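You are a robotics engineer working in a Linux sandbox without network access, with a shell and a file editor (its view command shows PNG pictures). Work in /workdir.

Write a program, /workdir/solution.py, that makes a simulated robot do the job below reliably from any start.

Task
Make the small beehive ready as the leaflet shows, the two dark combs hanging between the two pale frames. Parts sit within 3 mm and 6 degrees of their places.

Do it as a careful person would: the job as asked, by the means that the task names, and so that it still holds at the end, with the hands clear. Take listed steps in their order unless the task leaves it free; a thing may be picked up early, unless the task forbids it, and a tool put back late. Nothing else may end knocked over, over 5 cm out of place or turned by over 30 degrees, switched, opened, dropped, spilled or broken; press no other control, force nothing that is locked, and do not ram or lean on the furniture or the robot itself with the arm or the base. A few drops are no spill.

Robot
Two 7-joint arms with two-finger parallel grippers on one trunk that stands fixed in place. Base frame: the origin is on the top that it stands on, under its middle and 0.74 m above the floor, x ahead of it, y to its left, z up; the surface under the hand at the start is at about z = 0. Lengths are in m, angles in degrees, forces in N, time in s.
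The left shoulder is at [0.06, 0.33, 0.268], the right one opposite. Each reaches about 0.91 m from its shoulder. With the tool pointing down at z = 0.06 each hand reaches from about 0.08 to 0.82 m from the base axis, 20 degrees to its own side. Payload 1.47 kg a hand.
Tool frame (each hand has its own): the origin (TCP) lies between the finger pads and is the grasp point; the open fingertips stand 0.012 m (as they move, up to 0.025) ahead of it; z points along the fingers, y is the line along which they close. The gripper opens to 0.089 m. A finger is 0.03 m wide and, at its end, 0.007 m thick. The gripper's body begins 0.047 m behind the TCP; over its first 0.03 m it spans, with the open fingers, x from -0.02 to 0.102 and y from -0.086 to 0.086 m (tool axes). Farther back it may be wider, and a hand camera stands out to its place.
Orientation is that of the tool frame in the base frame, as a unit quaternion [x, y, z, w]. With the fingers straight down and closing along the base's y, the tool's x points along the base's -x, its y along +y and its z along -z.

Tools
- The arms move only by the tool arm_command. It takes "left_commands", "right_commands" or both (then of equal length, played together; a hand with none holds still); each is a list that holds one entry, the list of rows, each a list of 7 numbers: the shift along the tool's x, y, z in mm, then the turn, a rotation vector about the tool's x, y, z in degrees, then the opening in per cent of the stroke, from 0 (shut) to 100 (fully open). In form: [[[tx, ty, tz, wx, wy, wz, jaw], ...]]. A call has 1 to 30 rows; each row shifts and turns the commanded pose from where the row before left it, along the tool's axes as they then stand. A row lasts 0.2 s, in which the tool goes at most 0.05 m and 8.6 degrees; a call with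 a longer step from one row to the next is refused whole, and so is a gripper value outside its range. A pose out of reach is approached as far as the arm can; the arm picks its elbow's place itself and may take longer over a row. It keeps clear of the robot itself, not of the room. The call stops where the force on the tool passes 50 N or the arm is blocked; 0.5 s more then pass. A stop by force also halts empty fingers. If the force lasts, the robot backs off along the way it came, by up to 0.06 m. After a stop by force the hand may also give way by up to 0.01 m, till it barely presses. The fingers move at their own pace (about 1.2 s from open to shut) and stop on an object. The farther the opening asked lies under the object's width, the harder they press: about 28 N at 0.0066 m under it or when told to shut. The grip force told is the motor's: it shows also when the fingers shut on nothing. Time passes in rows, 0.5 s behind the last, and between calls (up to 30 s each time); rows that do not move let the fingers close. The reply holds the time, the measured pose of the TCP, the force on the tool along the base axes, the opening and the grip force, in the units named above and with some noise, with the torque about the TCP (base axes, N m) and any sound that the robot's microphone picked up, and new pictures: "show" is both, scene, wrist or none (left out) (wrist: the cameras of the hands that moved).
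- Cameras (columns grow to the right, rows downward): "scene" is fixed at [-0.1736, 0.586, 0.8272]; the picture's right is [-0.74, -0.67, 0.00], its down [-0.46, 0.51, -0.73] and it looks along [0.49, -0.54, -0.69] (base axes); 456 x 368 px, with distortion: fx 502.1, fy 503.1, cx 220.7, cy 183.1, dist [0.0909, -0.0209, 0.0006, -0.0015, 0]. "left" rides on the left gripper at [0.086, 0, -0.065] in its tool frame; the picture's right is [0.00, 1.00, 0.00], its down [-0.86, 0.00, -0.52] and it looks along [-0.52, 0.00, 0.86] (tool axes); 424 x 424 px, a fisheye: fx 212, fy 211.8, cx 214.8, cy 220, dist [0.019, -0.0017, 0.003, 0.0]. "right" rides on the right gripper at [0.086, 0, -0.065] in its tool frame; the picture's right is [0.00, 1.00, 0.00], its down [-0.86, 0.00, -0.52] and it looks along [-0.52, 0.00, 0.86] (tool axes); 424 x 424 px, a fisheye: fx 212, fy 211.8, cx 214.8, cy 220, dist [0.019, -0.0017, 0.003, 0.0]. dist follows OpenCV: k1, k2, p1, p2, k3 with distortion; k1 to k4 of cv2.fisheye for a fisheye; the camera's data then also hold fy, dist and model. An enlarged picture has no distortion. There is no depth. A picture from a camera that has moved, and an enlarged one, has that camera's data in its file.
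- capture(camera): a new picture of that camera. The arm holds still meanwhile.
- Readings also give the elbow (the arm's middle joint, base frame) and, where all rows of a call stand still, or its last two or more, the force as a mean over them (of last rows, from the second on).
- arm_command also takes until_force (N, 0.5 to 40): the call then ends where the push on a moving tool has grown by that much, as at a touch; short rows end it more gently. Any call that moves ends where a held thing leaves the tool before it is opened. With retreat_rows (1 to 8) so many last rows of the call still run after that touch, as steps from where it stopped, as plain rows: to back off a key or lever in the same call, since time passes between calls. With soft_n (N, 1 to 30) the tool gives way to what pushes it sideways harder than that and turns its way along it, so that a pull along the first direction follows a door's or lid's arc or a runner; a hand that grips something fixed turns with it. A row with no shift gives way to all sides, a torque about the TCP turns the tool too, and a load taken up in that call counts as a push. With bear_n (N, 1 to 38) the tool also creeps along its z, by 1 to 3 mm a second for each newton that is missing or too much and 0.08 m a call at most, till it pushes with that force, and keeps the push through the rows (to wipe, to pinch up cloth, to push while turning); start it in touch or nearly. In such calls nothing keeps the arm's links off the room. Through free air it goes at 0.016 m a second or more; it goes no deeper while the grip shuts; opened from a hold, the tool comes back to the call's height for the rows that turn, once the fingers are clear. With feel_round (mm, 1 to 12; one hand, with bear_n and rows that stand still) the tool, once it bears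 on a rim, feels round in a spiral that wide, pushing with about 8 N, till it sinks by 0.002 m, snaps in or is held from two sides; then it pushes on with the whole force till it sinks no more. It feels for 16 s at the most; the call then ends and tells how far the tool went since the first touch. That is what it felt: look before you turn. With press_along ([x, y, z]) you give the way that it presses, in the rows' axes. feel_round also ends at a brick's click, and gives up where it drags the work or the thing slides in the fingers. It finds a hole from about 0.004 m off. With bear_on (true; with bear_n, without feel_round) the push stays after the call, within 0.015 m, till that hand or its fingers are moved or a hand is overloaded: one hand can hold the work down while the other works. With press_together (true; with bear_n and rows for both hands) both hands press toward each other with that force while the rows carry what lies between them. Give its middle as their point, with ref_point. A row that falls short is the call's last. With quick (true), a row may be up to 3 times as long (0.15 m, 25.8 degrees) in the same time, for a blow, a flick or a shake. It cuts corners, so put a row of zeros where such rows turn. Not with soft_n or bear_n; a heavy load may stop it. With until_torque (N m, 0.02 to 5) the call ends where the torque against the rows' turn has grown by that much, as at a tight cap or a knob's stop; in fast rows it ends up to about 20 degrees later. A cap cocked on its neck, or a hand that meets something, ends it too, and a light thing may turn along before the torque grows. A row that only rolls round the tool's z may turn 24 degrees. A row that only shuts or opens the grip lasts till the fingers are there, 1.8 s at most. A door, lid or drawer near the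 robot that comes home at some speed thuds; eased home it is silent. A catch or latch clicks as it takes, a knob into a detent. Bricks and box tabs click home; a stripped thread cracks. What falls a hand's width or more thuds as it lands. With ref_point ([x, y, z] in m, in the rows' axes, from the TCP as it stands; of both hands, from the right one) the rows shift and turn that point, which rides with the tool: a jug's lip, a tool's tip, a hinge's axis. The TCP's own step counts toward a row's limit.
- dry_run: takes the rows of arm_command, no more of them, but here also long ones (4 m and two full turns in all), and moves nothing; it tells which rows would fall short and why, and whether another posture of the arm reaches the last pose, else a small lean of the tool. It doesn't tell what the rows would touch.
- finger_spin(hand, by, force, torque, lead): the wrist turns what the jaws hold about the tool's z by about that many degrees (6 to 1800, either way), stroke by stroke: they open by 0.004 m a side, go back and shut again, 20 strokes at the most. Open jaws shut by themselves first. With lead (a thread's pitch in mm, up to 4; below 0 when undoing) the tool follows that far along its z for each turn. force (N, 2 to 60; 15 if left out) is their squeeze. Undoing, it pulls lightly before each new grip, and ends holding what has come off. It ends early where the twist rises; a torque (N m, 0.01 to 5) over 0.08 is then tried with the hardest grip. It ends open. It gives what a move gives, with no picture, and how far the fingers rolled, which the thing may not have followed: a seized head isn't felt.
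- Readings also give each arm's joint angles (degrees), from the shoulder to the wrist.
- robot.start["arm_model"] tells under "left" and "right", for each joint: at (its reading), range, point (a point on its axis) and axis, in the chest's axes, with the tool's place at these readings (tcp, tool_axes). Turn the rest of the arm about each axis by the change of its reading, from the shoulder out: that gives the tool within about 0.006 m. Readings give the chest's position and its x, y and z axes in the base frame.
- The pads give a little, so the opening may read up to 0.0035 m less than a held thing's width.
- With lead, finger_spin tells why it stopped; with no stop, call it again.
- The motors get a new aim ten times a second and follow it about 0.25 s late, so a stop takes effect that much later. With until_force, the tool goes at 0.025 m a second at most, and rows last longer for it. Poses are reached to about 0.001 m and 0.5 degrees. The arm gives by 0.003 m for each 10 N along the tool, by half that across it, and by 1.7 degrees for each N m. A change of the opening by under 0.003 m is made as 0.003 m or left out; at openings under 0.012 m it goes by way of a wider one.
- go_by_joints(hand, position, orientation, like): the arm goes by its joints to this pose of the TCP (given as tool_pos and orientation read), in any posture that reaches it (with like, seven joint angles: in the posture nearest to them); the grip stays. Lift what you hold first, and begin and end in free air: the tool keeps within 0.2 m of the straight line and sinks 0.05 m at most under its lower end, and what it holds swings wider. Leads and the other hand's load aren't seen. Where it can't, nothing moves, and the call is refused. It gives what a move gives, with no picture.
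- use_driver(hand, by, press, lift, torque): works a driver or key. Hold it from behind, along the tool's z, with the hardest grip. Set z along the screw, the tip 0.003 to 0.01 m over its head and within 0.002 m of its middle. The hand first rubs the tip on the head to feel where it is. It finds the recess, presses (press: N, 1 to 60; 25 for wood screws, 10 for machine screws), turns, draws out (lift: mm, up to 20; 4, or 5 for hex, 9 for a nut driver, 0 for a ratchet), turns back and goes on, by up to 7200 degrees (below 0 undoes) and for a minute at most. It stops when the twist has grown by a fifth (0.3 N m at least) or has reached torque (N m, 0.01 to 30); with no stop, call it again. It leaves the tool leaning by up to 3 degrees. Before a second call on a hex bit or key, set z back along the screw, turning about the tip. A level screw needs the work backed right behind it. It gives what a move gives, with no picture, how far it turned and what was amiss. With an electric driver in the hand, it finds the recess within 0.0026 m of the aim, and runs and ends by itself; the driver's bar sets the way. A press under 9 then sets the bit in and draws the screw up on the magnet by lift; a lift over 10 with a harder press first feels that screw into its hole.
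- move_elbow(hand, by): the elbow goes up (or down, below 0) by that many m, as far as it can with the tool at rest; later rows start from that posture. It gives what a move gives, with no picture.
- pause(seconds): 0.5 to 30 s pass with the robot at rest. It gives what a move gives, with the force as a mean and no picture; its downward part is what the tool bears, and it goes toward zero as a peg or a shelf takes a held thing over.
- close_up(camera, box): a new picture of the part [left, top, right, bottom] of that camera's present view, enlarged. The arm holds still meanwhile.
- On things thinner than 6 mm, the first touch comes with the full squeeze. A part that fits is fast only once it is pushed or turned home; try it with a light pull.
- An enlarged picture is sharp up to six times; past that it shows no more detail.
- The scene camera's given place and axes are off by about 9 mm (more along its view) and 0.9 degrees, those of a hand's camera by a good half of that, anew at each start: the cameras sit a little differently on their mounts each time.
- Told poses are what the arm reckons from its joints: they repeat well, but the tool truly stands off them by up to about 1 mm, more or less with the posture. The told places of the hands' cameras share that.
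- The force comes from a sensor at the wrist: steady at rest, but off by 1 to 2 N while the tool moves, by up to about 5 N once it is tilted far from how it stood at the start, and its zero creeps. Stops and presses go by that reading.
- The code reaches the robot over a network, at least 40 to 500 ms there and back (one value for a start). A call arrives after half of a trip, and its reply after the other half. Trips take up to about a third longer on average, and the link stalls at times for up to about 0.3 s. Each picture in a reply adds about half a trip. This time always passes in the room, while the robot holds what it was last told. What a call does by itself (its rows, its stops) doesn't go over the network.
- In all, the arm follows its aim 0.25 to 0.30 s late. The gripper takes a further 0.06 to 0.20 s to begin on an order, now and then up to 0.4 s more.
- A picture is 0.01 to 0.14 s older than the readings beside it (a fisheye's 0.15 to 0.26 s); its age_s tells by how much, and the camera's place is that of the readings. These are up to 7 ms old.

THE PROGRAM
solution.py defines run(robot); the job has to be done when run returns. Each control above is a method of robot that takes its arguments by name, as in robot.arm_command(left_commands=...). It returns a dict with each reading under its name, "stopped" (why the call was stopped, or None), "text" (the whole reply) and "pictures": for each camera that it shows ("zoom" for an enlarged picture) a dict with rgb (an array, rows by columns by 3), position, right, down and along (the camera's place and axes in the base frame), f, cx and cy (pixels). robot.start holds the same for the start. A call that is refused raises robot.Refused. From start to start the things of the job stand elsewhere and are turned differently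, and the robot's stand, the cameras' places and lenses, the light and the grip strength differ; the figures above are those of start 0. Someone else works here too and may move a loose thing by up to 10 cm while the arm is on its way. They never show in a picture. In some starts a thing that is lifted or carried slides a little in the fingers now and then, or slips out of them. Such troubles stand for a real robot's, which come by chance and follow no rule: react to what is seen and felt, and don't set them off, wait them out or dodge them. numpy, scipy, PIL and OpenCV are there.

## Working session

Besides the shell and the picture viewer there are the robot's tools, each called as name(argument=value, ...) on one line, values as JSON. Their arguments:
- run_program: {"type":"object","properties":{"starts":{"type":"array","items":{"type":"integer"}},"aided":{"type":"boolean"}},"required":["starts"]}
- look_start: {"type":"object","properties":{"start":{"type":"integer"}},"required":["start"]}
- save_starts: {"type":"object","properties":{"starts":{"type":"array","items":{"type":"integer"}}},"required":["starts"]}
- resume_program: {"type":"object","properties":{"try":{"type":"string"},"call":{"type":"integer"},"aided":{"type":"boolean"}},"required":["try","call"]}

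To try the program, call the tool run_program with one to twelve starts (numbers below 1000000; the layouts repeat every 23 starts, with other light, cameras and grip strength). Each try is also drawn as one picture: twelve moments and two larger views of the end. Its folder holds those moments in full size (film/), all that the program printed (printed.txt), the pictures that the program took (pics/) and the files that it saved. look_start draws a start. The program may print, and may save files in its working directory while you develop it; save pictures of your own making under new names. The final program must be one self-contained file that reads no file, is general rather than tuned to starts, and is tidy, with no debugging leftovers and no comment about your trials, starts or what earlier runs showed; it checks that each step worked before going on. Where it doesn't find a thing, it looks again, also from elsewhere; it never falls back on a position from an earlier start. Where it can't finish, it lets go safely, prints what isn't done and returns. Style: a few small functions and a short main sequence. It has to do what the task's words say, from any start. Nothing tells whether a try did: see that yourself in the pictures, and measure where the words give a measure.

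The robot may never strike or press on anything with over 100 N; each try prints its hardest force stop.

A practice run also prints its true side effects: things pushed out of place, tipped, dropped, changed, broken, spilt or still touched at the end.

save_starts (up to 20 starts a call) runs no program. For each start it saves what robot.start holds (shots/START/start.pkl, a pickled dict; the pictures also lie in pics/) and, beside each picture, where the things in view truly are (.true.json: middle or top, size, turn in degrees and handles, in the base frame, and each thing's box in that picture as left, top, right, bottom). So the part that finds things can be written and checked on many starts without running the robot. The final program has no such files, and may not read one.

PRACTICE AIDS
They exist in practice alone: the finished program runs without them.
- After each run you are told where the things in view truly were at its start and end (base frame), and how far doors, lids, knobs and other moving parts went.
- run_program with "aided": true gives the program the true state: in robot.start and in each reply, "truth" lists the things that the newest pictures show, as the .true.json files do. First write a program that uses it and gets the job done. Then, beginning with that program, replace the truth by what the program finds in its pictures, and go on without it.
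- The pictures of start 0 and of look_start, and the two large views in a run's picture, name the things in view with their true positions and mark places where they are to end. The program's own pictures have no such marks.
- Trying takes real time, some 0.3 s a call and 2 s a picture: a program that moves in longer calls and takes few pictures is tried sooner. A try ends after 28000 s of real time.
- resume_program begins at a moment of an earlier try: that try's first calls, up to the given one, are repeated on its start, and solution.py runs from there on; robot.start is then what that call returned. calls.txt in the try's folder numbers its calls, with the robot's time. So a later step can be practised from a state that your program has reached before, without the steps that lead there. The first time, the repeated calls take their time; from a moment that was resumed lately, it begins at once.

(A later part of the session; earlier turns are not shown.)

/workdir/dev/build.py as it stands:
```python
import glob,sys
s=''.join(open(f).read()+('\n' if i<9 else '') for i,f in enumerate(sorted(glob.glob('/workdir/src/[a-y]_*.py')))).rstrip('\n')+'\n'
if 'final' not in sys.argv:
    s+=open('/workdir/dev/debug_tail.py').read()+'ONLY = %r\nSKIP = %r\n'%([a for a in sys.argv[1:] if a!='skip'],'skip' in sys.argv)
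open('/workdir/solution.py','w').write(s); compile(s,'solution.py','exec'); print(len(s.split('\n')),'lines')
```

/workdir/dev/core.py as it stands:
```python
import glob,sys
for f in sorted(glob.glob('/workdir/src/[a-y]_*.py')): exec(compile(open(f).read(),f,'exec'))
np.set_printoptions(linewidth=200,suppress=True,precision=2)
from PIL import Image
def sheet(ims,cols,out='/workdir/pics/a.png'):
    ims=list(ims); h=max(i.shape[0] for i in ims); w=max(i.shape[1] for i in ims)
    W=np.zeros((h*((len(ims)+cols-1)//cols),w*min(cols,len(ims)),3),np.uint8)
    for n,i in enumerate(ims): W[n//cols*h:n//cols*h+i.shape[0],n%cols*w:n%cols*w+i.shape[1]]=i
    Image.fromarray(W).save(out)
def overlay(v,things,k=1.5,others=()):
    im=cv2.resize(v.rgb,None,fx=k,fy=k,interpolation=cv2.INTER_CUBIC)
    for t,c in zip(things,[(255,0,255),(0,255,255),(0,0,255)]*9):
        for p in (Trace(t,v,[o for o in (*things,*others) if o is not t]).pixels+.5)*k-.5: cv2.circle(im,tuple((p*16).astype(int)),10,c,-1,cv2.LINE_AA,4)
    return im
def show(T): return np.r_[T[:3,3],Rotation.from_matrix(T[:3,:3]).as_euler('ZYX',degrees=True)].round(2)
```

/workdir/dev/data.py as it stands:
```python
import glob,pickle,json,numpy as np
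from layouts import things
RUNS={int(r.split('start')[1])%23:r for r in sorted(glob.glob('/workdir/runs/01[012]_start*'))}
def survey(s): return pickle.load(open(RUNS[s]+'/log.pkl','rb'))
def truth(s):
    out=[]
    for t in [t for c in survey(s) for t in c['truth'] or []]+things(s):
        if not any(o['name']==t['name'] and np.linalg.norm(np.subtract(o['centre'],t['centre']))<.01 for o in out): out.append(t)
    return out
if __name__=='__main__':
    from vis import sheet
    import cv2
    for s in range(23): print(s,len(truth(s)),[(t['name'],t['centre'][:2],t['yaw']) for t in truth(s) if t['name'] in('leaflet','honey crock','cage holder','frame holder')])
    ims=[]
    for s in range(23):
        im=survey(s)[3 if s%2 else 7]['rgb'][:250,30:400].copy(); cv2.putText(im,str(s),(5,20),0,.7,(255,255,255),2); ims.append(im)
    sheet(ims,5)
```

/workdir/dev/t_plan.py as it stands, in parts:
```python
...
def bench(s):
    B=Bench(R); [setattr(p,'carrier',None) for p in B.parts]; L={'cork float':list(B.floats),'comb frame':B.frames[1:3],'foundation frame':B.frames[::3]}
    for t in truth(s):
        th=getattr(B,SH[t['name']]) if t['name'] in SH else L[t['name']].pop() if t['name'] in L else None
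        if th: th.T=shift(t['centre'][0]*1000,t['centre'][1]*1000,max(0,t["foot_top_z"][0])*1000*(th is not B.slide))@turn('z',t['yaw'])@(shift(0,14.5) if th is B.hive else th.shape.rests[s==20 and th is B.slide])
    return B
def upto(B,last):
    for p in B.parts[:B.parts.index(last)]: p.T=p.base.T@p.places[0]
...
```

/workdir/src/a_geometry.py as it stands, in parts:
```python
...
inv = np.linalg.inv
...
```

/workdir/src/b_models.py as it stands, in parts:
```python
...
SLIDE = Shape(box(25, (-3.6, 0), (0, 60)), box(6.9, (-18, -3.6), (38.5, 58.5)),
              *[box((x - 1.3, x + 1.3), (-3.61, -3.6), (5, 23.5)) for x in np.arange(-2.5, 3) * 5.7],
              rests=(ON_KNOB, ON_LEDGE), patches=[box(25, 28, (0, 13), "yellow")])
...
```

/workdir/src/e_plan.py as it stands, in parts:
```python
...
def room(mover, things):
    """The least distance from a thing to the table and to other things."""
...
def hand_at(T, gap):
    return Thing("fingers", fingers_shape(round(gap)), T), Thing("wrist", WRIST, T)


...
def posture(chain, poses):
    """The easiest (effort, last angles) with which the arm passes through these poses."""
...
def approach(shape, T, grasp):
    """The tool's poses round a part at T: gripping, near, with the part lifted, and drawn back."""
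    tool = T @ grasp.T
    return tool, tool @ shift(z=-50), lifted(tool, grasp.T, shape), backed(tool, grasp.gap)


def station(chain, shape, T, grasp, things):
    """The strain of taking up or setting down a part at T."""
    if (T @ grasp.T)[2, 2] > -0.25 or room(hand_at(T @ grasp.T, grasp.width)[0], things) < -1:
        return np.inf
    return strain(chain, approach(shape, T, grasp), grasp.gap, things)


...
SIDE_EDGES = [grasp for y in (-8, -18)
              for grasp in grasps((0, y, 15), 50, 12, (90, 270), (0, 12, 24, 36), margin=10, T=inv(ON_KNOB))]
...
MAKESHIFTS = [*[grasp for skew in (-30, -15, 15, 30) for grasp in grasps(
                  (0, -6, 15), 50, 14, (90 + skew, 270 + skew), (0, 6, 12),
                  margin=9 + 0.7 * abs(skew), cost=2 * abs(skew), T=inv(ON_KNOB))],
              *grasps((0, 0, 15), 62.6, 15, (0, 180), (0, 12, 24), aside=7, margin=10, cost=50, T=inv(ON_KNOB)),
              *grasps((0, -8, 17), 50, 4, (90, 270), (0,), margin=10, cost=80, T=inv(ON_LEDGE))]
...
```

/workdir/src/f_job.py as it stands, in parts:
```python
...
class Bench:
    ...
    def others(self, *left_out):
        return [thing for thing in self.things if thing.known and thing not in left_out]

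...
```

```bash
cd /workdir/dev; export OMP_NUM_THREADS=1; awk '/===== entrance/,/===== crown/' ../runs/025_start20/log.txt | sed 's/  */ /g; s/\[ /[/g; s/ \]/]/g' | cut -c1-150 | head -70
```

```text
 763.8 ===== entrance slide [255.1 213. 16.1 -63. 0. 88.]
 774.8 r go 0 [424. -485.6 323.1 49.2 -1.2 179.7] gap 22.1 F [-0.2 0.1 -0.5] [-23 -17 0 119 1 77 -73] 
 777.1 r go 0 [149.5 -800.5 400.2 -0.1 0.2 -179.9] gap 22.1 F [-0.1 0.1 -0.1] [-67 2 -12 86 0 92 -79] 
 778.7 l ar 1 [150.4 799.8 399.9 -0.1 0. -179.9] gap 70.1 F [-0.7 0. 0.6] 
 781.7 l go 0 [531.5 638.2 475.9 41.8 -38.8 149.1] gap 70.1 F [-0.7 0.1 0.1] [-24 -8 -18 103 37 53 -26] 
 783.9 l go 0 [626.5 401.4 506.6 82.3 22.2 105.6] gap 70.1 F [-0.7 0.4 0.2] [19 -18 -24 119 74 15 28] 
 786.7 l go 0 [517.3 215.9 337. -169.4 53.6 -154.8] gap 70.1 F [-0.3 0.6 0.3] [63 -28 -30 135 113 -22 79] 
 788.8 l go 0 [204.9 198.1 177.9 -138.2 4.7 -175.5] gap 70.1 F [-0.8 0.1 0.4] [105 -36 -36 152 149 -60 132] 
 790.1 fit#354* entrance slide [92] share 0.68 d [0. -1.3 2. -0.4 0.6 1.3] at [254.9 212.3 17.7 -61.7 -0.1 87.3] 
 792.9 l ar 6 [216.7 196.1 69.8 -137.5 3.7 -175.5] gap 70.1 F [-0.9 0. 0.7] 
 794.2 fit#355* entrance slide [93] share 0.67 d [0.2 0.4 -0.5 -0.1 0.3 -0.] at [255.2 212.7 17. -61.7 -0.1 87.] 
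 794.2 fit#356 entrance slide [93] share 0.69 d [0. 0. -0.1 0.1 0. 0.] at [255.2 212.7 17. -61.7 -0. 87.] 
 794.2 fit#357* entrance slide [93] share 0.69 d [0.3 0.4 -0.6 -0. 0.3 -0.] at [255.3 212.7 17. -61.7 -0. 87.1] 
 794.2 fit#358 entrance slide [93] share 0.69 d [-0. -0. 0. -0. -0. 0.] at [255.2 212.7 17. -61.7 -0. 87.1] 
 794.2 fit#359 entrance slide [92, 93] share 0.62 d [-0. -0.1 0.1 0.2 0. -0.] at [255.2 212.6 17.1 -61.7 0.1 87.1] 
 796.1 l ar 1 [219.7 196.1 53.7 -137. 3.6 -176.4] gap 70.1 F [-0.8 0.1 0.6] 
 797.2 l ar 1 [219.4 196.1 53.7 -137. 3.6 -175.9] gap 70.1 F [-0.9 0.2 0.6] 
 799.9 l ar 9 4 [220.9 195.6 29.2 -136.9 3.6 -175.9] gap 70.1 F [-0.7 0.1 0.7] 
 801.4 l ar 1 [227.3 187.2 28.3 -137. 2.8 -173.2] gap 62.7 F [-3.2 -3. 10.7] STOP row 1 (left hand): the force on the tool passed its limit at 65 N (t
 803.9 l ar 7 [225.3 191.9 53.7 -137.2 3.1 -174.5] gap 49.9 F [-1.1 0. 0.7] 
 806.9 l ar 11 [224.1 190.9 183.8 -137.2 3.1 -174.5] gap 49.9 F [-1.2 0.3 0.3] 
 806.9 TROUBLE the left arm refused to move: it found no way there; nothing moved
 809.4 l go 0 [413.1 97.7 269.6 164.9 44.7 -170.] gap 49.9 F [-1. 0.2 0.1] [86 -24 -29 140 116 -33 82] 
 809.4 TROUBLE the left arm refused to move: it found no way there; nothing moved
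 811.6 l go 0 [466.1 49.6 320.8 105.9 50.2 148.2] gap 49.9 F [-1. 0.4 -0.1] [75 -19 -23 137 99 -20 61] 
 813.1 l go 0 [489.3 -0.9 349.5 62.4 27. 123.2] gap 49.9 F [-0.6 0.5 -0.1] [69 -15 -20 134 80 -7 40] 
 813.1 TROUBLE the left arm refused to move: it found no way there; nothing moved
 813.1 TROUBLE the left arm refused to move: it found no way there; nothing moved
 815.2 l go 0 [496.6 -38.5 341.1 35. -3.2 123.2] gap 49.9 F [-0.8 0.1 0.1] [59 -9 -14 130 64 6 16] 
 816.7 l go 0 [495. -51.5 299.5 2.3 -25.2 140.5] gap 49.9 F [-0.6 0. -0.1] [56 -4 -16 126 46 18 -5] 
 818.8 l go 0 [489.5 26.5 182.9 -75.3 -12.6 179.8] gap 49.9 F [-1.1 -0.1 0.3] [32 7 0 119 12 46 -51] 
 825.3 l ar 28 4 [489.5 26.4 44.8 -75. -12.8 179.8] gap 49.9 F [-0.8 -0.2 0.3] 
 829.8 l ar 29 2.5 [490.1 26.7 30.3 -75.1 -12.7 179.8] gap 49.9 F [-0.9 -0.3 0.8] STOP row 18 (left hand): touch
 831.3 l ar 1 [490.1 26.7 30.3 -75.1 -12.7 179.8] gap 70.1 F [-0.9 -0.1 0.5] 
 833.1 l ar 5 [487.9 32.4 53. -75. -12.6 179.8] gap 70.1 F [-1.3 -0.1 0.] 
 835.4 l ar 7 [480.6 59.1 177.1 -75.2 -12.8 180.] gap 70.1 F [-1.1 0.1 0.2] 
 838.2 l go 0 [453.8 430.5 305.4 -40.1 -7.1 -179.5] gap 70.1 F [-1.1 -0.2 0.5] [-18 -18 0 123 6 70 -59] 
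 840.9 l go 0 [170.1 569.2 399.9 -0.2 0.1 -179.9] gap 70.1 F [-1. -0.2 0.3] [-62 -39 -2 122 -1 97 -64] 
 844.2 l go 0 [350.7 529.2 399.7 -0.3 0.3 -179.8] gap 70.1 F [-1.2 -0.6 0.1] [-36 -22 1 111 0 92 -35] 
 848.8 l go 0 [399.6 270.7 400.4 -0.1 0. 180.] gap 70.1 F [-1.4 -0.1 0.7] [10 -24 0 112 0 92 10] 
 852.2 l go 0 [419. -0.2 400. -0.2 0.1 -179.8] gap 70.1 F [-0.8 -0.2 0.6] [37 4 6 84 0 92 43] 
 856.6 l go 0 [180.6 30.3 399.8 -0.1 0. 180.] gap 70.1 F [-1.2 -0.4 0.5] [65 -28 2 115 1 93 67] 
 861.7 l go 0 [458.2 368.3 410.6 -0.2 -0. 179.7] gap 70.1 F [-1. -0.3 0.8] [-6 -13 0 101 0 92 -6] 
 864.3 l go 0 [149.1 799.4 399.2 -0.1 -0.1 179.5] gap 70.1 F [-0.6 -0.3 0.1] [-63 2 -17 86 1 92 -80] 
 866.3 r go 0 [170.7 -569.4 399.8 0.2 0. 180.] gap 22.1 F [0. 0.1 -0.1] [-62 -39 -2 122 -1 97 -64] 
 870.5 r go 0 [348.6 -530.6 399.6 0. -0.1 179.9] gap 22.1 F [-0.1 0.1 0.] [-36 -23 1 111 0 92 -35] 
 875.1 r go 0 [400.6 -270.2 399.8 0. -0.1 179.9] gap 22.1 F [0. -0.2 0.1] [9 -24 0 112 0 92 10] 
 878.8 r go 0 [420.5 0.6 399.9 0.1 0. 179.8] gap 22.1 F [0.3 0.2 -0.4] [37 4 6 84 -1 92 43] 
 882.4 r go 0 [180.2 -30.3 399.7 0.1 -0.1 -179.9] gap 22.1 F [-0.1 0.1 0.] [65 -28 2 115 1 93 67] 
 887.5 r go 0 [458.2 -368.7 410.1 0.1 0. 180.] gap 22.1 F [0.1 0.1 -0.4] [-6 -13 1 101 0 92 -6] 
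 890.8 r go 0 [151.4 -799.2 400.2 0.2 -0. -179.9] gap 22.1 F [0.3 -0.1 0.4] [-63 2 -16 86 1 92 -80] 
 890.8 fit#360* hive [103, 98, 101, 97] share 0.58 d [0.5 -0.4 -0.3 0. 0. 0.2] at [222.9 -174.8 -0.5 -171.2 0. 0.] 
 890.8 fit#361 hive [103, 98, 101, 97] share 0.58 d [0. -0. -0. 0. 0. 0.] at [222.9 -174.8 -0.5 -171.1 0. 0.] 
 890.8 fit#362* hive [103, 98, 101, 97] share 0.58 d [0.6 -0.5 -0.4 0. 0. 0.2] at [222.9 -174.8 -0.6 -171.2 0. 0.] 
 890.8 fit#363 hive [103, 98, 101, 97] share 0.58 d [-0. -0. -0. 0. 0. 0.] at [222.9 -174.8 -0.6 -171.1 0. 0.] 
 890.8 fit#364* roof [100, 101, 99, 97] share 0.74 d [0.2 0. -0.5 0. 0. -0.] at [510.6 -510.4 -2.2 82.5 0. 0.] 
 890.8 fit#365 roof [100, 101, 99, 97] share 0.74 d [0. -0. -0.1 0. 0. -0.] at [510.6 -510.4 -2.2 82.5 0. 0.] 
 890.8 fit#366* roof [100, 101, 99, 97] share 0.75 d [0.2 -0. -0.8 0. 0. -0.] at [510.7 -510.4 -2.5 82.5 0. 0.] 
 890.8 fit#367 roof [100, 101, 99, 97] share 0.75 d [0. 0. -0. 0. 0. -0.] at [510.7 -510.4 -2.5 82.5 0. 0.] 
 890.8 fit#368* crown board [99, 100, 101, 103] share 0.74 d [-0. 0. 0.4 0. 0. -0.1] at [286.5 -408. -0. -85.9 0. 0.] 
 890.8 fit#369 crown board [99, 100, 101, 103] share 0.74 d [-0. 0. 0. 0. 0. -0.] at [286.5 -408. 0. -85.9 0. 0.] 
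 890.8 fit#370* crown board [99, 100, 101, 103] share 0.74 d [-0. 0.1 0.5 0. 0. -0.1] at [286.5 -407.9 0.1 -85.9 0. 0.] 
 890.8 fit#371 crown board [99, 100, 101, 103] share 0.73 d [0. 0. 0. 0. 0. 0.] at [286.5 -407.9 0.1 -85.9 0. 0.] 
 890.8 fit#372* entrance slide [97, 102, 96, 98] share 0.10 d [0.2 -0.3 0.2 0. 0. 0.3] at [490.8 61.3 10. 0.1 0.2 71.] 
 890.8 fit#373 entrance slide [97, 102, 96, 98] share 0.10 d [0.2 -0.3 0. -0. 0. 0.4] at [490.8 60.9 10. 0.5 0.2 71.] 
 890.8 fit#374* entrance slide [97, 102, 96, 98] share 0.65 d [1.8 -11.6 -1.6 0. 0. 13.] at [485.5 49.2 8.2 12.8 0.2 71.] 
 890.8 fit#375 entrance slide [97, 102, 96, 98] share 0.65 d [-0.1 -0.1 -0.1 0. -0. 0.2] at [485.4 49. 8.1 13. 0.2 71.] 
 890.8 fit#376* queen cage [99, 100, 101, 103] share 0.58 d [0.2 0.3 -0.2 0. 0. -0.] at [384.2 -701.8 -0. -1.9 0. 0.] 
 890.8 fit#377 queen cage [99, 100, 101, 103] share 0.59 d [0.1 0.1 -0. 0. 0. -0.] at [384.3 -701.6 -0. -1.9 0. 0.] 
 890.8 fit#378* queen cage [99, 100, 101, 103] share 0.59 d [0.3 0.6 -0.2 0. 0. -0.3] at [384.3 -701.5 -0. -2.2 0. 0.] 
```

```bash
cd /workdir/dev; export OMP_NUM_THREADS=1; K=1.3 C=3 python3 logs.py 25 20 354 358 v99 && cat > t_l20.py <<'EOF'
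from t_plan import *
B=bench(20); upto(B,B.slide); p=B.slide; print(show(p.T),show(B.holder.T),show(inv(B.holder.T)@p.T))
things=B.others(p)
for i,g in enumerate(SIDE_EDGES+MAKESHIFTS):
    T=p.T@g.T
    r=[room(hand_at(T,g.gap)[0],things),room(hand_at(T,g.width)[0],things),room(hand_at(T,g.gap)[1],things)]
    if min(r)>-4: print(i,g.width,g.gap,g.cost,np.round(r,1),[round(posture(a.chain,approach(SLIDE,p.T,g))[0]) if posture(a.chain,approach(SLIDE,p.T,g))[1] is not None else None for a in B.arms],[station(a.chain,SLIDE,p.T,g,things) for a in B.arms])
EOF
python3 t_l20.py
```

```text
[255.47 213.08  15.95 -62.     0.    88.  ] [296. 104.   0. -83.   0.   0.] [-113.2   -26.93   15.95   21.      0.     88.  ]
26 50 60 24 [-3.5 -3.2 24.8] [19, 0] [inf, inf]
27 50 60 36 [-2.2 -2.7  6.6] [16, 3] [inf, inf]
62 50 80 72 [-1.6 -3.5 26.1] [92, 5] [inf, inf]
63 50 80 78.0 [-1.6 -3.5 24.5] [92, 0] [inf, inf]
```

View /workdir/pics/a.png

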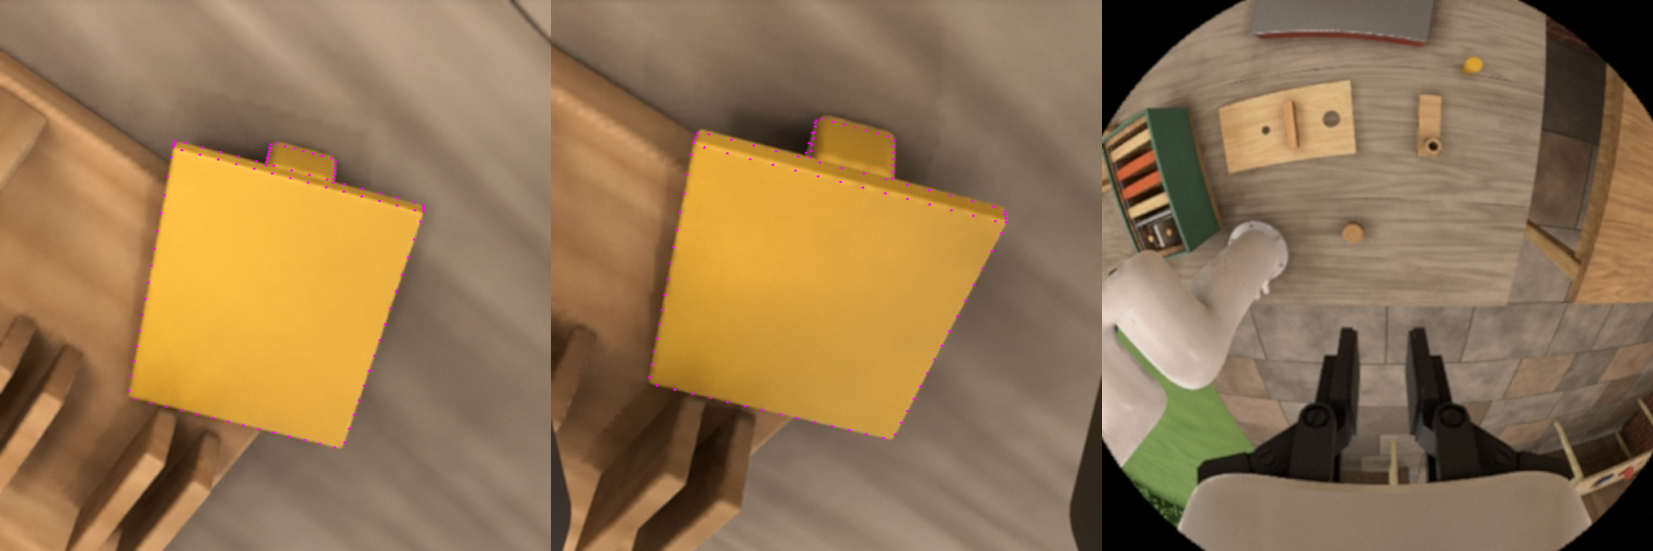

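```bash
cd /workdir/dev; python3 build.py skip
```

```text
1451 lines
```

run_program(starts=[29,41,37,35,25,26,31,33,38,40,44,45], aided=true)

```text
start 29: the program ran to its end; ended at 1010 s after 636 calls; force stops 0; side effects: none; picture: runs/027_start29/film.png
truly, at the start (base frame, m): hive box middle [0.217, 0.088, 0.06], turned -103.0 degrees; foundation frame middle [0.291, 0.305, 0.062], turned -92.0 degrees; comb frame middle [0.294, 0.385, 0.062], turned -92.0 degrees; comb frame middle [0.29, 0.265, 0.062], turned -92.0 degrees; foundation frame middle [0.293, 0.345, 0.062], turned -92.0 degrees; queen excluder middle [0.295, 0.433, 0.061], turned -92.0 degrees; entrance slide middle [0.183, 0.403, 0.005], turned 57.0 degrees; feeder trough middle [0.209, 0.593, 0.049], turned 175.0 degrees; cork float middle [0.419, 0.119, 0.045], turned -28.0 degrees; cork float middle [0.35, 0.534, 0.045], turned -101.0 degrees; crown board middle [0.291, -0.19, 0.012], turned -91.0 degrees; queen cage middle [0.266, -0.419, 0.027], turned -60.0 degrees; feed bung middle [0.113, -0.133, 0.01], turned 141.0 degrees; hive roof middle [0.453, -0.215, 0.029], turned 90.0 degrees; leaflet middle [0.665, 0.116, 0.133], turned -91.0 degrees; frame holder middle [0.293, 0.365, 0.051], turned -92.0 degrees
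truly, at the end (base frame, m): hive box middle [0.216, 0.088, 0.06], turned -104.0 degrees; foundation frame middle [0.251, 0.166, 0.066], turned -104.0 degrees; comb frame middle [0.233, 0.097, 0.066], turned -104.0 degrees; comb frame middle [0.241, 0.132, 0.066], turned -104.0 degrees; foundation frame middle [0.226, 0.062, 0.066], turned -104.0 degrees; entrance slide middle [0.164, 0.141, 0.042], turned -103.0 degrees; feeder trough middle [0.21, 0.004, 0.061], turned -103.0 degrees; cork float middle [0.187, 0.009, 0.061], turned 77.0 degrees; crown board middle [0.231, 0.083, 0.124], turned -104.0 degrees; feed bung middle [0.212, 0.003, 0.123], turned -119.0 degrees; hive roof middle [0.231, 0.085, 0.135], turned -103.0 degrees; cherry jar middle [0.265, -1.04, 0.041], turned -10.0 degrees

start 41: the program ran to its end; ended at 843 s after 551 calls; force stops 0; side effects: none; picture: runs/027_start41/film.png
truly, at the start (base frame, m): hive box middle [0.337, -0.234, 0.06], turned -9.0 degrees; foundation frame middle [0.257, -0.036, 0.062], turned -93.0 degrees; comb frame middle [0.261, 0.044, 0.062], turned -93.0 degrees; comb frame middle [0.255, -0.076, 0.062], turned -93.0 degrees; foundation frame middle [0.259, 0.004, 0.062], turned -93.0 degrees; queen excluder middle [0.264, 0.092, 0.061], turned -93.0 degrees; entrance slide middle [0.271, 0.207, 0.005], turned -64.0 degrees; feeder trough middle [0.414, 0.037, 0.049], turned 18.0 degrees; cork float middle [0.091, -0.156, 0.045], turned 56.0 degrees; cork float middle [0.084, -0.041, 0.045], turned -86.0 degrees; crown board middle [0.079, -0.492, 0.012], turned -4.0 degrees; queen cage middle [0.168, -0.376, 0.027], turned -99.0 degrees; feed bung middle [0.273, -0.752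, 0.01], turned 143.0 degrees; hive roof middle [0.405, -0.607, 0.029], turned 89.0 degrees; frame holder middle [0.26, 0.024, 0.051], turned -93.0 degrees; cage holder middle [0.232, -0.695, 0.025], turned -90.0 degrees
truly, at the end (base frame, m): hive box middle [0.334, -0.23, 0.06], turned -9.0 degrees; foundation frame middle [0.36, -0.221, 0.066], turned 171.0 degrees; comb frame middle [0.289, -0.209, 0.066], turned -9.0 degrees; comb frame middle [0.324, -0.215, 0.066], turned -9.0 degrees; foundation frame middle [0.253, -0.202, 0.066], turned 172.0 degrees; queen excluder middle [0.384, -0.224, 0.061], turned -9.0 degrees; entrance slide middle [0.285, -0.287, 0.042], turned -9.0 degrees; feeder trough middle [0.417, -0.229, 0.061], turned -9.0 degrees; cork float middle [0.413, -0.253, 0.061], turned 81.0 degrees; cork float middle [0.421, -0.206, 0.061], turned -9.0 degrees; crown board middle [0.338, -0.216, 0.124], turned -9.0 degrees; queen cage middle [0.308, -0.21, 0.106], turned -17.0 degrees; feed bung middle [0.419, -0.228, 0.123], turned 166.0 degrees; hive roof middle [0.338, -0.217, 0.135], turned 171.0 degrees; cage holder middle [0.232, -0.695, 0.025], turned -90.0 degrees

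start 37: the program ran to its end; ended at 1325 s after 810 calls; force stops 0; side effects: none; picture: runs/027_start37/film.png
truly, at the start (base frame, m): hive box middle [0.298, 0.058, 0.06], turned -176.0 degrees; foundation frame middle [0.263, 0.336, 0.062], turned -114.0 degrees; comb frame middle [0.296, 0.409, 0.062], turned -114.0 degrees; comb frame middle [0.246, 0.299, 0.062], turned -114.0 degrees; foundation frame middle [0.28, 0.372, 0.062], turned -114.0 degrees; queen excluder middle [0.316, 0.452, 0.061], turned -114.0 degrees; entrance slide middle [0.474, 0.471, 0.005], turned -54.0 degrees; feeder trough middle [0.47, 0.314, 0.049], turned 129.0 degrees; cork float middle [0.492, 0.412, 0.045], turned 9.0 degrees; cork float middle [0.328, 0.618, 0.045], turned 97.0 degrees; crown board middle [0.17, -0.15, 0.012], turned -4.0 degrees; queen cage middle [0.479, -0.398, 0.027], turned 30.0 degrees; feed bung middle [0.292, -0.257, 0.018], turned -17.0 degrees; hive roof middle [0.498, -0.194, 0.029], turned -89.0 degrees; leaflet middle [0.655, 0.192, 0.133], turned -93.0 degrees; frame holder middle [0.288, 0.39, 0.051], turned -114.0 degrees
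truly, at the end (base frame, m): hive box middle [0.297, 0.059, 0.06], turned -177.0 degrees; comb frame middle [0.346, 0.047, 0.066], turned 2.0 degrees; entrance slide middle [0.335, 0.124, 0.042], turned -178.0 degrees; crown board middle [0.297, 0.045, 0.124], turned -178.0 degrees; queen cage middle [0.328, 0.046, 0.106], turned 61.0 degrees; feed bung middle [0.217, 0.042, 0.123], turned 166.0 degrees; hive roof middle [0.297, 0.045, 0.135], turned 2.0 degrees; cherry jar middle [0.265, -1.04, 0.041], turned -10.0 degrees
comb: it slipped out of the fingers
comb: the grip missed
comb: the grip missed
feed bung: it does not sit right

start 35: the program ran to its end; ended at 722 s after 358 calls; force stops 0; side effects: none; picture: runs/027_start35/film.png
truly, at the start (base frame, m): hive box middle [0.246, 0.094, 0.06], turned -28.0 degrees; foundation frame middle [0.335, 0.336, 0.062], turned -87.0 degrees; comb frame middle [0.331, 0.416, 0.062], turned -87.0 degrees; comb frame middle [0.337, 0.296, 0.062], turned -87.0 degrees; foundation frame middle [0.333, 0.376, 0.062], turned -87.0 degrees; queen excluder middle [0.329, 0.464, 0.061], turned -87.0 degrees; entrance slide middle [0.305, 0.586, 0.005], turned -132.0 degrees; feeder trough middle [0.467, 0.09, 0.049], turned 143.0 degrees; cork float middle [0.167, 0.438, 0.045], turned -81.0 degrees; cork float middle [0.475, 0.488, 0.045], turned 148.0 degrees; crown board middle [0.275, -0.19, 0.012], turned -90.0 degrees; queen cage middle [0.116, -0.216, 0.027], turned 128.0 degrees; feed bung middle [0.27, -0.41, 0.01], turned -114.0 degrees; hive roof middle [0.457, -0.209, 0.029], turned -100.0 degrees; frame holder middle [0.332, 0.396, 0.051], turned -87.0 degrees; leaflet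 middle [0.649, 0.236, 0.133], turned -89.0 degrees
truly, at the end (base frame, m): hive box middle [0.246, 0.094, 0.06], turned -28.0 degrees; foundation frame middle [0.335, 0.336, 0.062], turned -87.0 degrees; comb frame middle [0.331, 0.416, 0.062], turned -87.0 degrees; comb frame middle [0.337, 0.296, 0.062], turned -87.0 degrees; foundation frame middle [0.333, 0.376, 0.062], turned -87.0 degrees; queen excluder middle [0.296, 0.085, 0.061], turned -28.0 degrees; entrance slide middle [0.305, 0.586, 0.005], turned -132.0 degrees; feeder trough middle [0.325, 0.068, 0.061], turned 152.0 degrees; cork float middle [0.314, 0.046, 0.061], turned -118.0 degrees; cork float middle [0.461, 0.456, 0.013], turned -75.0 degrees; crown board middle [0.275, -0.19, 0.012], turned -90.0 degrees; queen cage middle [0.116, -0.216, 0.027], turned 128.0 degrees; feed bung middle [0.27, -0.41, 0.01], turned -114.0 degrees; hive roof middle [0.457, -0.209, 0.029], turned -100.0 degrees; cherry jar middle [0.265, -1.04, 0.041], turned -10.0 degrees
float: it slipped out of the fingers
float: it is not to be seen
float: it is not to be seen
float: no arm can reach it
float: no arm can reach it
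float: no arm can reach it
Stopped: no arm can reach it. Not done: float, pale frame, comb, comb, pale frame, entrance slide, crown board, feed bung, queen cage, roof

start 25: the program ran to its end; ended at 957 s after 627 calls; force stops 0; side effects: none; picture: runs/027_start25/film.png
truly, at the start (base frame, m): hive box middle [0.322, -0.231, 0.06], turned 165.0 degrees; foundation frame middle [0.216, 0.007, 0.062], turned -93.0 degrees; comb frame middle [0.22, 0.087, 0.062], turned -93.0 degrees; comb frame middle [0.214, -0.033, 0.062], turned -93.0 degrees; foundation frame middle [0.218, 0.047, 0.062], turned -93.0 degrees; queen excluder middle [0.222, 0.135, 0.061], turned -93.0 degrees; entrance slide middle [0.441, 0.139, 0.005], turned 64.0 degrees; feeder trough middle [0.421, 0.021, 0.049], turned -159.0 degrees; cork float middle [0.524, 0.146, 0.045], turned -60.0 degrees; cork float middle [0.3, 0.274, 0.045], turned 153.0 degrees; crown board middle [0.12, -0.53, 0.012], turned -19.0 degrees; queen cage middle [0.291, -0.841, 0.027], turned -139.0 degrees; feed bung middle [0.08, -0.672, 0.01], turned -72.0 degrees; hive roof middle [0.432, -0.654, 0.029], turned -112.0 degrees; cage holder middle [0.232, -0.695, 0.025], turned -90.0 degrees; leaflet middle [0.596, -0.22, 0.133], turned -94.0 degrees
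truly, at the end (base frame, m): hive box middle [0.318, -0.231, 0.06], turned 165.0 degrees; entrance slide middle [0.373, -0.181, 0.042], turned 165.0 degrees; crown board middle [0.315, -0.245, 0.124], turned 165.0 degrees; queen cage middle [0.345, -0.253, 0.106], turned 24.0 degrees; feed bung middle [0.236, -0.223, 0.123], turned -174.0 degrees; hive roof middle [0.314, -0.245, 0.135], turned 165.0 degrees; cage holder middle [0.232, -0.695, 0.025], turned -90.0 degrees
roof: the fingers met something

start 26: the program ran to its end; ended at 1060 s after 710 calls; force stops 0; side effects: none; picture: runs/027_start26/film.png
truly, at the start (base frame, m): hive box middle [0.331, -0.246, 0.06], turned -15.0 degrees; foundation frame middle [0.229, -0.024, 0.062], turned -72.0 degrees; comb frame middle [0.204, 0.052, 0.062], turned -72.0 degrees; comb frame middle [0.241, -0.062, 0.062], turned -72.0 degrees; foundation frame middle [0.216, 0.014, 0.062], turned -72.0 degrees; queen excluder middle [0.19, 0.098, 0.061], turned -72.0 degrees; entrance slide middle [0.45, 0.036, 0.005], turned 93.0 degrees; feeder trough middle [0.403, 0.304, 0.049], turned -73.0 degrees; cork float middle [0.402, -0.063, 0.045], turned -23.0 degrees; cork float middle [0.393, 0.109, 0.045], turned -54.0 degrees; crown board middle [0.183, -0.473, 0.012], turned -176.0 degrees; queen cage middle [0.201, -0.591, 0.027], turned -139.0 degrees; feed bung middle [0.274, -0.743, 0.01], turned 105.0 degrees; hive roof middle [0.512, -0.576, 0.029], turned -97.0 degrees; frame holder middle [0.21, 0.033, 0.051], turned -72.0 degrees; cage holder middle [0.282, -0.645, 0.025], turned -90.0 degrees
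truly, at the end (base frame, m): hive box middle [0.33, -0.244, 0.06], turned -15.0 degrees; comb frame middle [0.321, -0.228, 0.066], turned -15.0 degrees; entrance slide middle [0.275, -0.296, 0.042], turned -15.0 degrees; crown board middle [0.333, -0.231, 0.124], turned -15.0 degrees; queen cage middle [0.303, -0.223, 0.106], turned -35.0 degrees; feed bung middle [0.411, -0.252, 0.123], turned 90.0 degrees; hive roof middle [0.333, -0.231, 0.135], turned -15.0 degrees; cage holder middle [0.282, -0.645, 0.025], turned -90.0 degrees
entrance slide: the fingers met something
feed bung: it does not sit right

start 31: the program ran to its end; ended at 1163 s after 854 calls; force stops 0; side effects: none; picture: runs/027_start31/film.png
truly, at the start (base frame, m): hive box middle [0.278, -0.025, 0.06], turned 4.0 degrees; foundation frame middle [0.29, 0.199, 0.062], turned -103.0 degrees; comb frame middle [0.308, 0.277, 0.062], turned -103.0 degrees; comb frame middle [0.282, 0.16, 0.062], turned -103.0 degrees; foundation frame middle [0.299, 0.238, 0.062], turned -103.0 degrees; queen excluder middle [0.319, 0.323, 0.061], turned -103.0 degrees; entrance slide middle [0.329, 0.485, 0.005], turned -140.0 degrees; feeder trough middle [0.224, 0.48, 0.049], turned -54.0 degrees; cork float middle [0.473, -0.006, 0.045], turned -124.0 degrees; cork float middle [0.465, 0.204, 0.045], turned -60.0 degrees; crown board middle [0.287, -0.286, 0.012], turned -89.0 degrees; feed bung middle [0.117, -0.216, 0.01], turned -89.0 degrees; hive roof middle [0.468, -0.302, 0.029], turned -90.0 degrees; frame holder middle [0.304, 0.257, 0.051], turned -103.0 degrees; leaflet middle [0.643, 0.099, 0.133], turned -89.0 degrees
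truly, at the end (base frame, m): hive box middle [0.278, -0.025, 0.06], turned 4.0 degrees; foundation frame middle [0.193, -0.015, 0.066], turned 4.0 degrees; comb frame middle [0.265, -0.011, 0.066], turned 4.0 degrees; comb frame middle [0.228, -0.014, 0.066], turned -176.0 degrees; foundation frame middle [0.3, -0.009, 0.066], turned 4.0 degrees; entrance slide middle [0.243, -0.091, 0.042], turned 4.0 degrees; feeder trough middle [0.358, -0.005, 0.061], turned -176.0 degrees; crown board middle [0.276, -0.009, 0.124], turned 4.0 degrees; hive roof middle [0.277, -0.009, 0.135], turned -176.0 degrees
queen excluder: it would not go in
queen excluder: it would not go in

start 33: the program ran to its end; ended at 1241 s after 767 calls; force stops 0; side effects: none; picture: runs/027_start33/film.png
truly, at the start (base frame, m): hive box middle [0.345, -0.215, 0.06], turned -170.0 degrees; foundation frame middle [0.213, 0.004, 0.062], turned -74.0 degrees; comb frame middle [0.191, 0.081, 0.062], turned -74.0 degrees; comb frame middle [0.224, -0.035, 0.062], turned -74.0 degrees; foundation frame middle [0.202, 0.042, 0.062], turned -74.0 degrees; queen excluder middle [0.178, 0.127, 0.061], turned -74.0 degrees; entrance slide middle [0.464, 0.229, 0.005], turned -141.0 degrees; feeder trough middle [0.46, 0.022, 0.049], turned -176.0 degrees; cork float middle [0.475, -0.071, 0.045], turned 99.0 degrees; cork float middle [0.175, 0.281, 0.045], turned 47.0 degrees; crown board middle [0.275, -0.49, 0.012], turned -90.0 degrees; queen cage middle [0.242, -0.67, 0.027], turned -75.0 degrees; feed bung middle [0.11, -0.518, 0.01], turned 7.0 degrees; hive roof middle [0.447, -0.528, 0.029], turned -86.0 degrees; leaflet middle [0.689, -0.191, 0.133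], turned -90.0 degrees; frame holder middle [0.197, 0.061, 0.051], turned -74.0 degrees
truly, at the end (base frame, m): hive box middle [0.345, -0.214, 0.06], turned -171.0 degrees; comb frame middle [0.395, -0.22, 0.066], turned -170.0 degrees; entrance slide middle [0.374, -0.145, 0.042], turned -170.0 degrees; crown board middle [0.348, -0.228, 0.124], turned -170.0 degrees; queen cage middle [0.242, -0.67, 0.027], turned -75.0 degrees; feed bung middle [0.27, -0.242, 0.126], turned 84.0 degrees; hive roof middle [0.447, -0.528, 0.029], turned -86.0 degrees; cage holder middle [0.282, -0.645, 0.025], turned -90.0 degrees
feed bung: it does not sit right
feed bung: it is not where it was
feed bung: it is not where it was
feed bung: it is not where it was
feed bung: it is not where it was
feed bung: it is not where it was
Stopped: it is not where it was. Not done: feed bung, queen cage, roof

start 38: the program ran to its end; ended at 851 s after 571 calls; force stops 0; side effects: none; picture: runs/027_start38/film.png
truly, at the start (base frame, m): hive box middle [0.261, -0.145, 0.06], turned -10.0 degrees; foundation frame middle [0.258, 0.06, 0.062], turned -85.0 degrees; comb frame middle [0.251, 0.14, 0.062], turned -85.0 degrees; comb frame middle [0.261, 0.021, 0.062], turned -85.0 degrees; foundation frame middle [0.255, 0.1, 0.062], turned -85.0 degrees; queen excluder middle [0.247, 0.188, 0.061], turned -85.0 degrees; entrance slide middle [0.217, 0.322, 0.005], turned -85.0 degrees; feeder trough middle [0.393, 0.041, 0.049], turned -171.0 degrees; cork float middle [0.067, 0.124, 0.045], turned 75.0 degrees; cork float middle [0.392, 0.261, 0.045], turned -87.0 degrees; crown board middle [0.218, -0.439, 0.012], turned -88.0 degrees; queen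 cage middle [0.244, -0.65, 0.027], turned 4.0 degrees; feed bung middle [0.017, -0.526, 0.01], turned -41.0 degrees; hive roof middle [0.422, -0.513, 0.029], turned 77.0 degrees; frame holder middle [0.253, 0.12, 0.051], turned -85.0 degrees; leaflet middle [0.586, -0.06, 0.133], turned -79.0 degrees
truly, at the end (base frame, m): hive box middle [0.265, -0.147, 0.06], turned -10.0 degrees; foundation frame middle [0.29, -0.136, 0.066], turned 170.0 degrees; comb frame middle [0.219, -0.124, 0.066], turned -10.0 degrees; comb frame middle [0.255, -0.132, 0.066], turned -10.0 degrees; foundation frame middle [0.184, -0.118, 0.066], turned 170.0 degrees; queen excluder middle [0.314, -0.142, 0.061], turned -10.0 degrees; entrance slide middle [0.215, -0.203, 0.042], turned -9.0 degrees; feeder trough middle [0.348, -0.147, 0.061], turned 170.0 degrees; cork float middle [0.344, -0.171, 0.061], turned 170.0 degrees; cork float middle [0.353, -0.122, 0.061], turned 80.0 degrees; crown board middle [0.269, -0.132, 0.124], turned -10.0 degrees; queen cage middle [0.239, -0.128, 0.106], turned 90.0 degrees; hive roof middle [0.267, -0.133, 0.135], turned -10.0 degrees; cage holder middle [0.232, -0.595, 0.025], turned -90.0 degrees

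start 40: the program ran to its end; ended at 534 s after 302 calls; force stops 0; side effects: none; picture: runs/027_start40/film.png
truly, at the start (base frame, m): hive box middle [0.226, -0.253, 0.06], turned -90.0 degrees; foundation frame middle [0.171, -0.035, 0.062], turned -74.0 degrees; comb frame middle [0.149, 0.042, 0.062], turned -74.0 degrees; comb frame middle [0.182, -0.073, 0.062], turned -74.0 degrees; foundation frame middle [0.16, 0.003, 0.062], turned -74.0 degrees; queen excluder middle [0.135, 0.088, 0.061], turned -74.0 degrees; entrance slide middle [0.137, 0.183, 0.005], turned -138.0 degrees; feeder trough middle [0.445, -0.258, 0.049], turned 126.0 degrees; cork float middle [0.41, -0.085, 0.045], turned -148.0 degrees; cork float middle [0.319, 0.093, 0.045], turned 50.0 degrees; crown board middle [0.173, -0.48, 0.012], turned -172.0 degrees; queen cage middle [0.155, -0.616, 0.027], turned -17.0 degrees; feed bung middle [0.264, -0.767, 0.01], turned -128.0 degrees; hive roof middle [0.42, -0.596, 0.029], turned 84.0 degrees; leaflet middle [0.621, -0.192, 0.133], turned -92.0 degrees; frame holder middle [0.154, 0.023, 0.051], turned -74.0 degrees
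truly, at the end (base frame, m): hive box middle [0.226, -0.253, 0.06], turned -90.0 degrees; foundation frame middle [0.171, -0.035, 0.062], turned -74.0 degrees; comb frame middle [0.149, 0.042, 0.062], turned -74.0 degrees; comb frame middle [0.182, -0.073, 0.062], turned -74.0 degrees; foundation frame middle [0.16, 0.003, 0.062], turned -74.0 degrees; queen excluder middle [0.24, -0.202, 0.015], turned 30.0 degrees; entrance slide middle [0.137, 0.183, 0.005], turned -138.0 degrees; feeder trough middle [0.445, -0.258, 0.049], turned 126.0 degrees; cork float middle [0.41, -0.085, 0.045], turned -148.0 degrees; cork float middle [0.319, 0.093, 0.045], turned 50.0 degrees; crown board middle [0.173, -0.48, 0.012], turned -172.0 degrees; queen cage middle [0.155, -0.616, 0.027], turned -17.0 degrees; feed bung middle [0.264, -0.767, 0.01], turned -128.0 degrees; hive roof middle [0.42, -0.596, 0.029], turned 84.0 degrees; cage holder middle [0.232, -0.695, 0.025], turned -90.0 degrees
queen excluder: it does not sit right
queen excluder: it is not where it was
queen excluder: it is not where it was
queen excluder: it is not where it was
queen excluder: it is not where it was
queen excluder: it is not where it was
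Stopped: it is not where it was. Not done: queen excluder, feeder trough, float, float, pale frame, comb, comb, pale frame, entrance slide, crown board, feed bung, queen cage, roof

start 44: the program ran to its end; ended at 1096 s after 689 calls; force stops 0; side effects: none; picture: runs/027_start44/film.png
truly, at the start (base frame, m): hive box middle [0.343, 0.213, 0.06], turned 161.0 degrees; foundation frame middle [0.367, 0.464, 0.062], turned -86.0 degrees; comb frame middle [0.361, 0.543, 0.062], turned -86.0 degrees; comb frame middle [0.369, 0.424, 0.062], turned -86.0 degrees; foundation frame middle [0.364, 0.504, 0.062], turned -86.0 degrees; queen excluder middle [0.358, 0.591, 0.061], turned -86.0 degrees; entrance slide middle [0.511, 0.545, 0.005], turned 154.0 degrees; feeder trough middle [0.586, 0.61, 0.049], turned -94.0 degrees; cork float middle [0.252, 0.443, 0.045], turned 13.0 degrees; cork float middle [0.158, 0.529, 0.045], turned -177.0 degrees; crown board middle [0.208, -0.071, 0.012], turned 171.0 degrees; queen cage middle [0.391, -0.307, 0.027], turned 13.0 degrees; feed bung middle [0.196, -0.322, 0.01], turned 150.0 degrees; hive roof middle [0.476, -0.09, 0.029], turned -84.0 degrees; frame holder middle [0.363, 0.524, 0.051], turned -86.0 degrees
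truly, at the end (base frame, m): hive box middle [0.345, 0.209, 0.06], turned 162.0 degrees; hive roof middle [0.342, 0.195, 0.135], turned -19.0 degrees; cherry jar middle [0.265, -0.94, 0.041], turned -10.0 degrees; boiler thermometer middle [0.39, -0.98, 0.102], turned -90.0 degrees; cherry jar middle [0.265, -1.03, 0.041], turned -50.0 degrees
feed bung: it does not sit right

start 45: the program ran to its end; ended at 536 s after 380 calls; force stops 0; side effects: hive slide is still touched; picture: runs/027_start45/film.png
truly, at the start (base frame, m): hive box middle [0.311, 0.199, 0.06], turned -88.0 degrees; foundation frame middle [0.228, 0.454, 0.062], turned -117.0 degrees; comb frame middle [0.265, 0.526, 0.062], turned -117.0 degrees; comb frame middle [0.21, 0.419, 0.062], turned -117.0 degrees; foundation frame middle [0.247, 0.49, 0.062], turned -117.0 degrees; queen excluder middle [0.287, 0.568, 0.061], turned -117.0 degrees; entrance slide middle [0.185, 0.267, 0.005], turned 90.0 degrees; feeder trough middle [0.458, 0.456, 0.049], turned -97.0 degrees; cork float middle [0.489, 0.239, 0.045], turned -170.0 degrees; cork float middle [0.448, 0.568, 0.045], turned 162.0 degrees; crown board middle [0.192, -0.053, 0.012], turned -173.0 degrees; queen cage middle [0.374, -0.17, 0.027], turned 141.0 degrees; feed bung middle [0.286, -0.172, 0.01], turned 52.0 degrees; hive roof middle [0.508, -0.114, 0.029], turned 87.0 degrees
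truly, at the end (base frame, m): hive box middle [0.311, 0.199, 0.06], turned -88.0 degrees; foundation frame middle [0.322, 0.285, 0.066], turned -87.0 degrees; comb frame middle [0.324, 0.249, 0.066], turned 93.0 degrees; comb frame middle [0.325, 0.213, 0.066], turned -88.0 degrees; foundation frame middle [0.327, 0.178, 0.066], turned 92.0 degrees; queen excluder middle [0.327, 0.152, 0.061], turned 92.0 degrees; entrance slide middle [0.185, 0.265, 0.125], turned 106.0 degrees; feeder trough middle [0.328, 0.118, 0.061], turned 92.0 degrees; cork float middle [0.304, 0.116, 0.061], turned -87.0 degrees; cork float middle [0.354, 0.118, 0.061], turned -88.0 degrees; crown board middle [0.192, -0.053, 0.012], turned -173.0 degrees; queen cage middle [0.374, -0.17, 0.027], turned 141.0 degrees; feed bung middle [0.286, -0.172, 0.01], turned 52.0 degrees; hive roof middle [0.508, -0.114, 0.029], turned 87.0 degrees; frame holder middle [0.256, 0.508, 0.051], turned -117.0 degrees; cherry jar middle [0.265, -0.94, 0.041], turned -10.0 degrees
entrance slide: the left arm has no free way
entrance slide: the left arm has no free way
entrance slide: the left arm has no free way
entrance slide: the left arm has no free way
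entrance slide: the left arm has no free way
entrance slide: the left arm has no free way
Stopped: the left arm has no free way. Not done: entrance slide, crown board, feed bung, queen cage, roof
```

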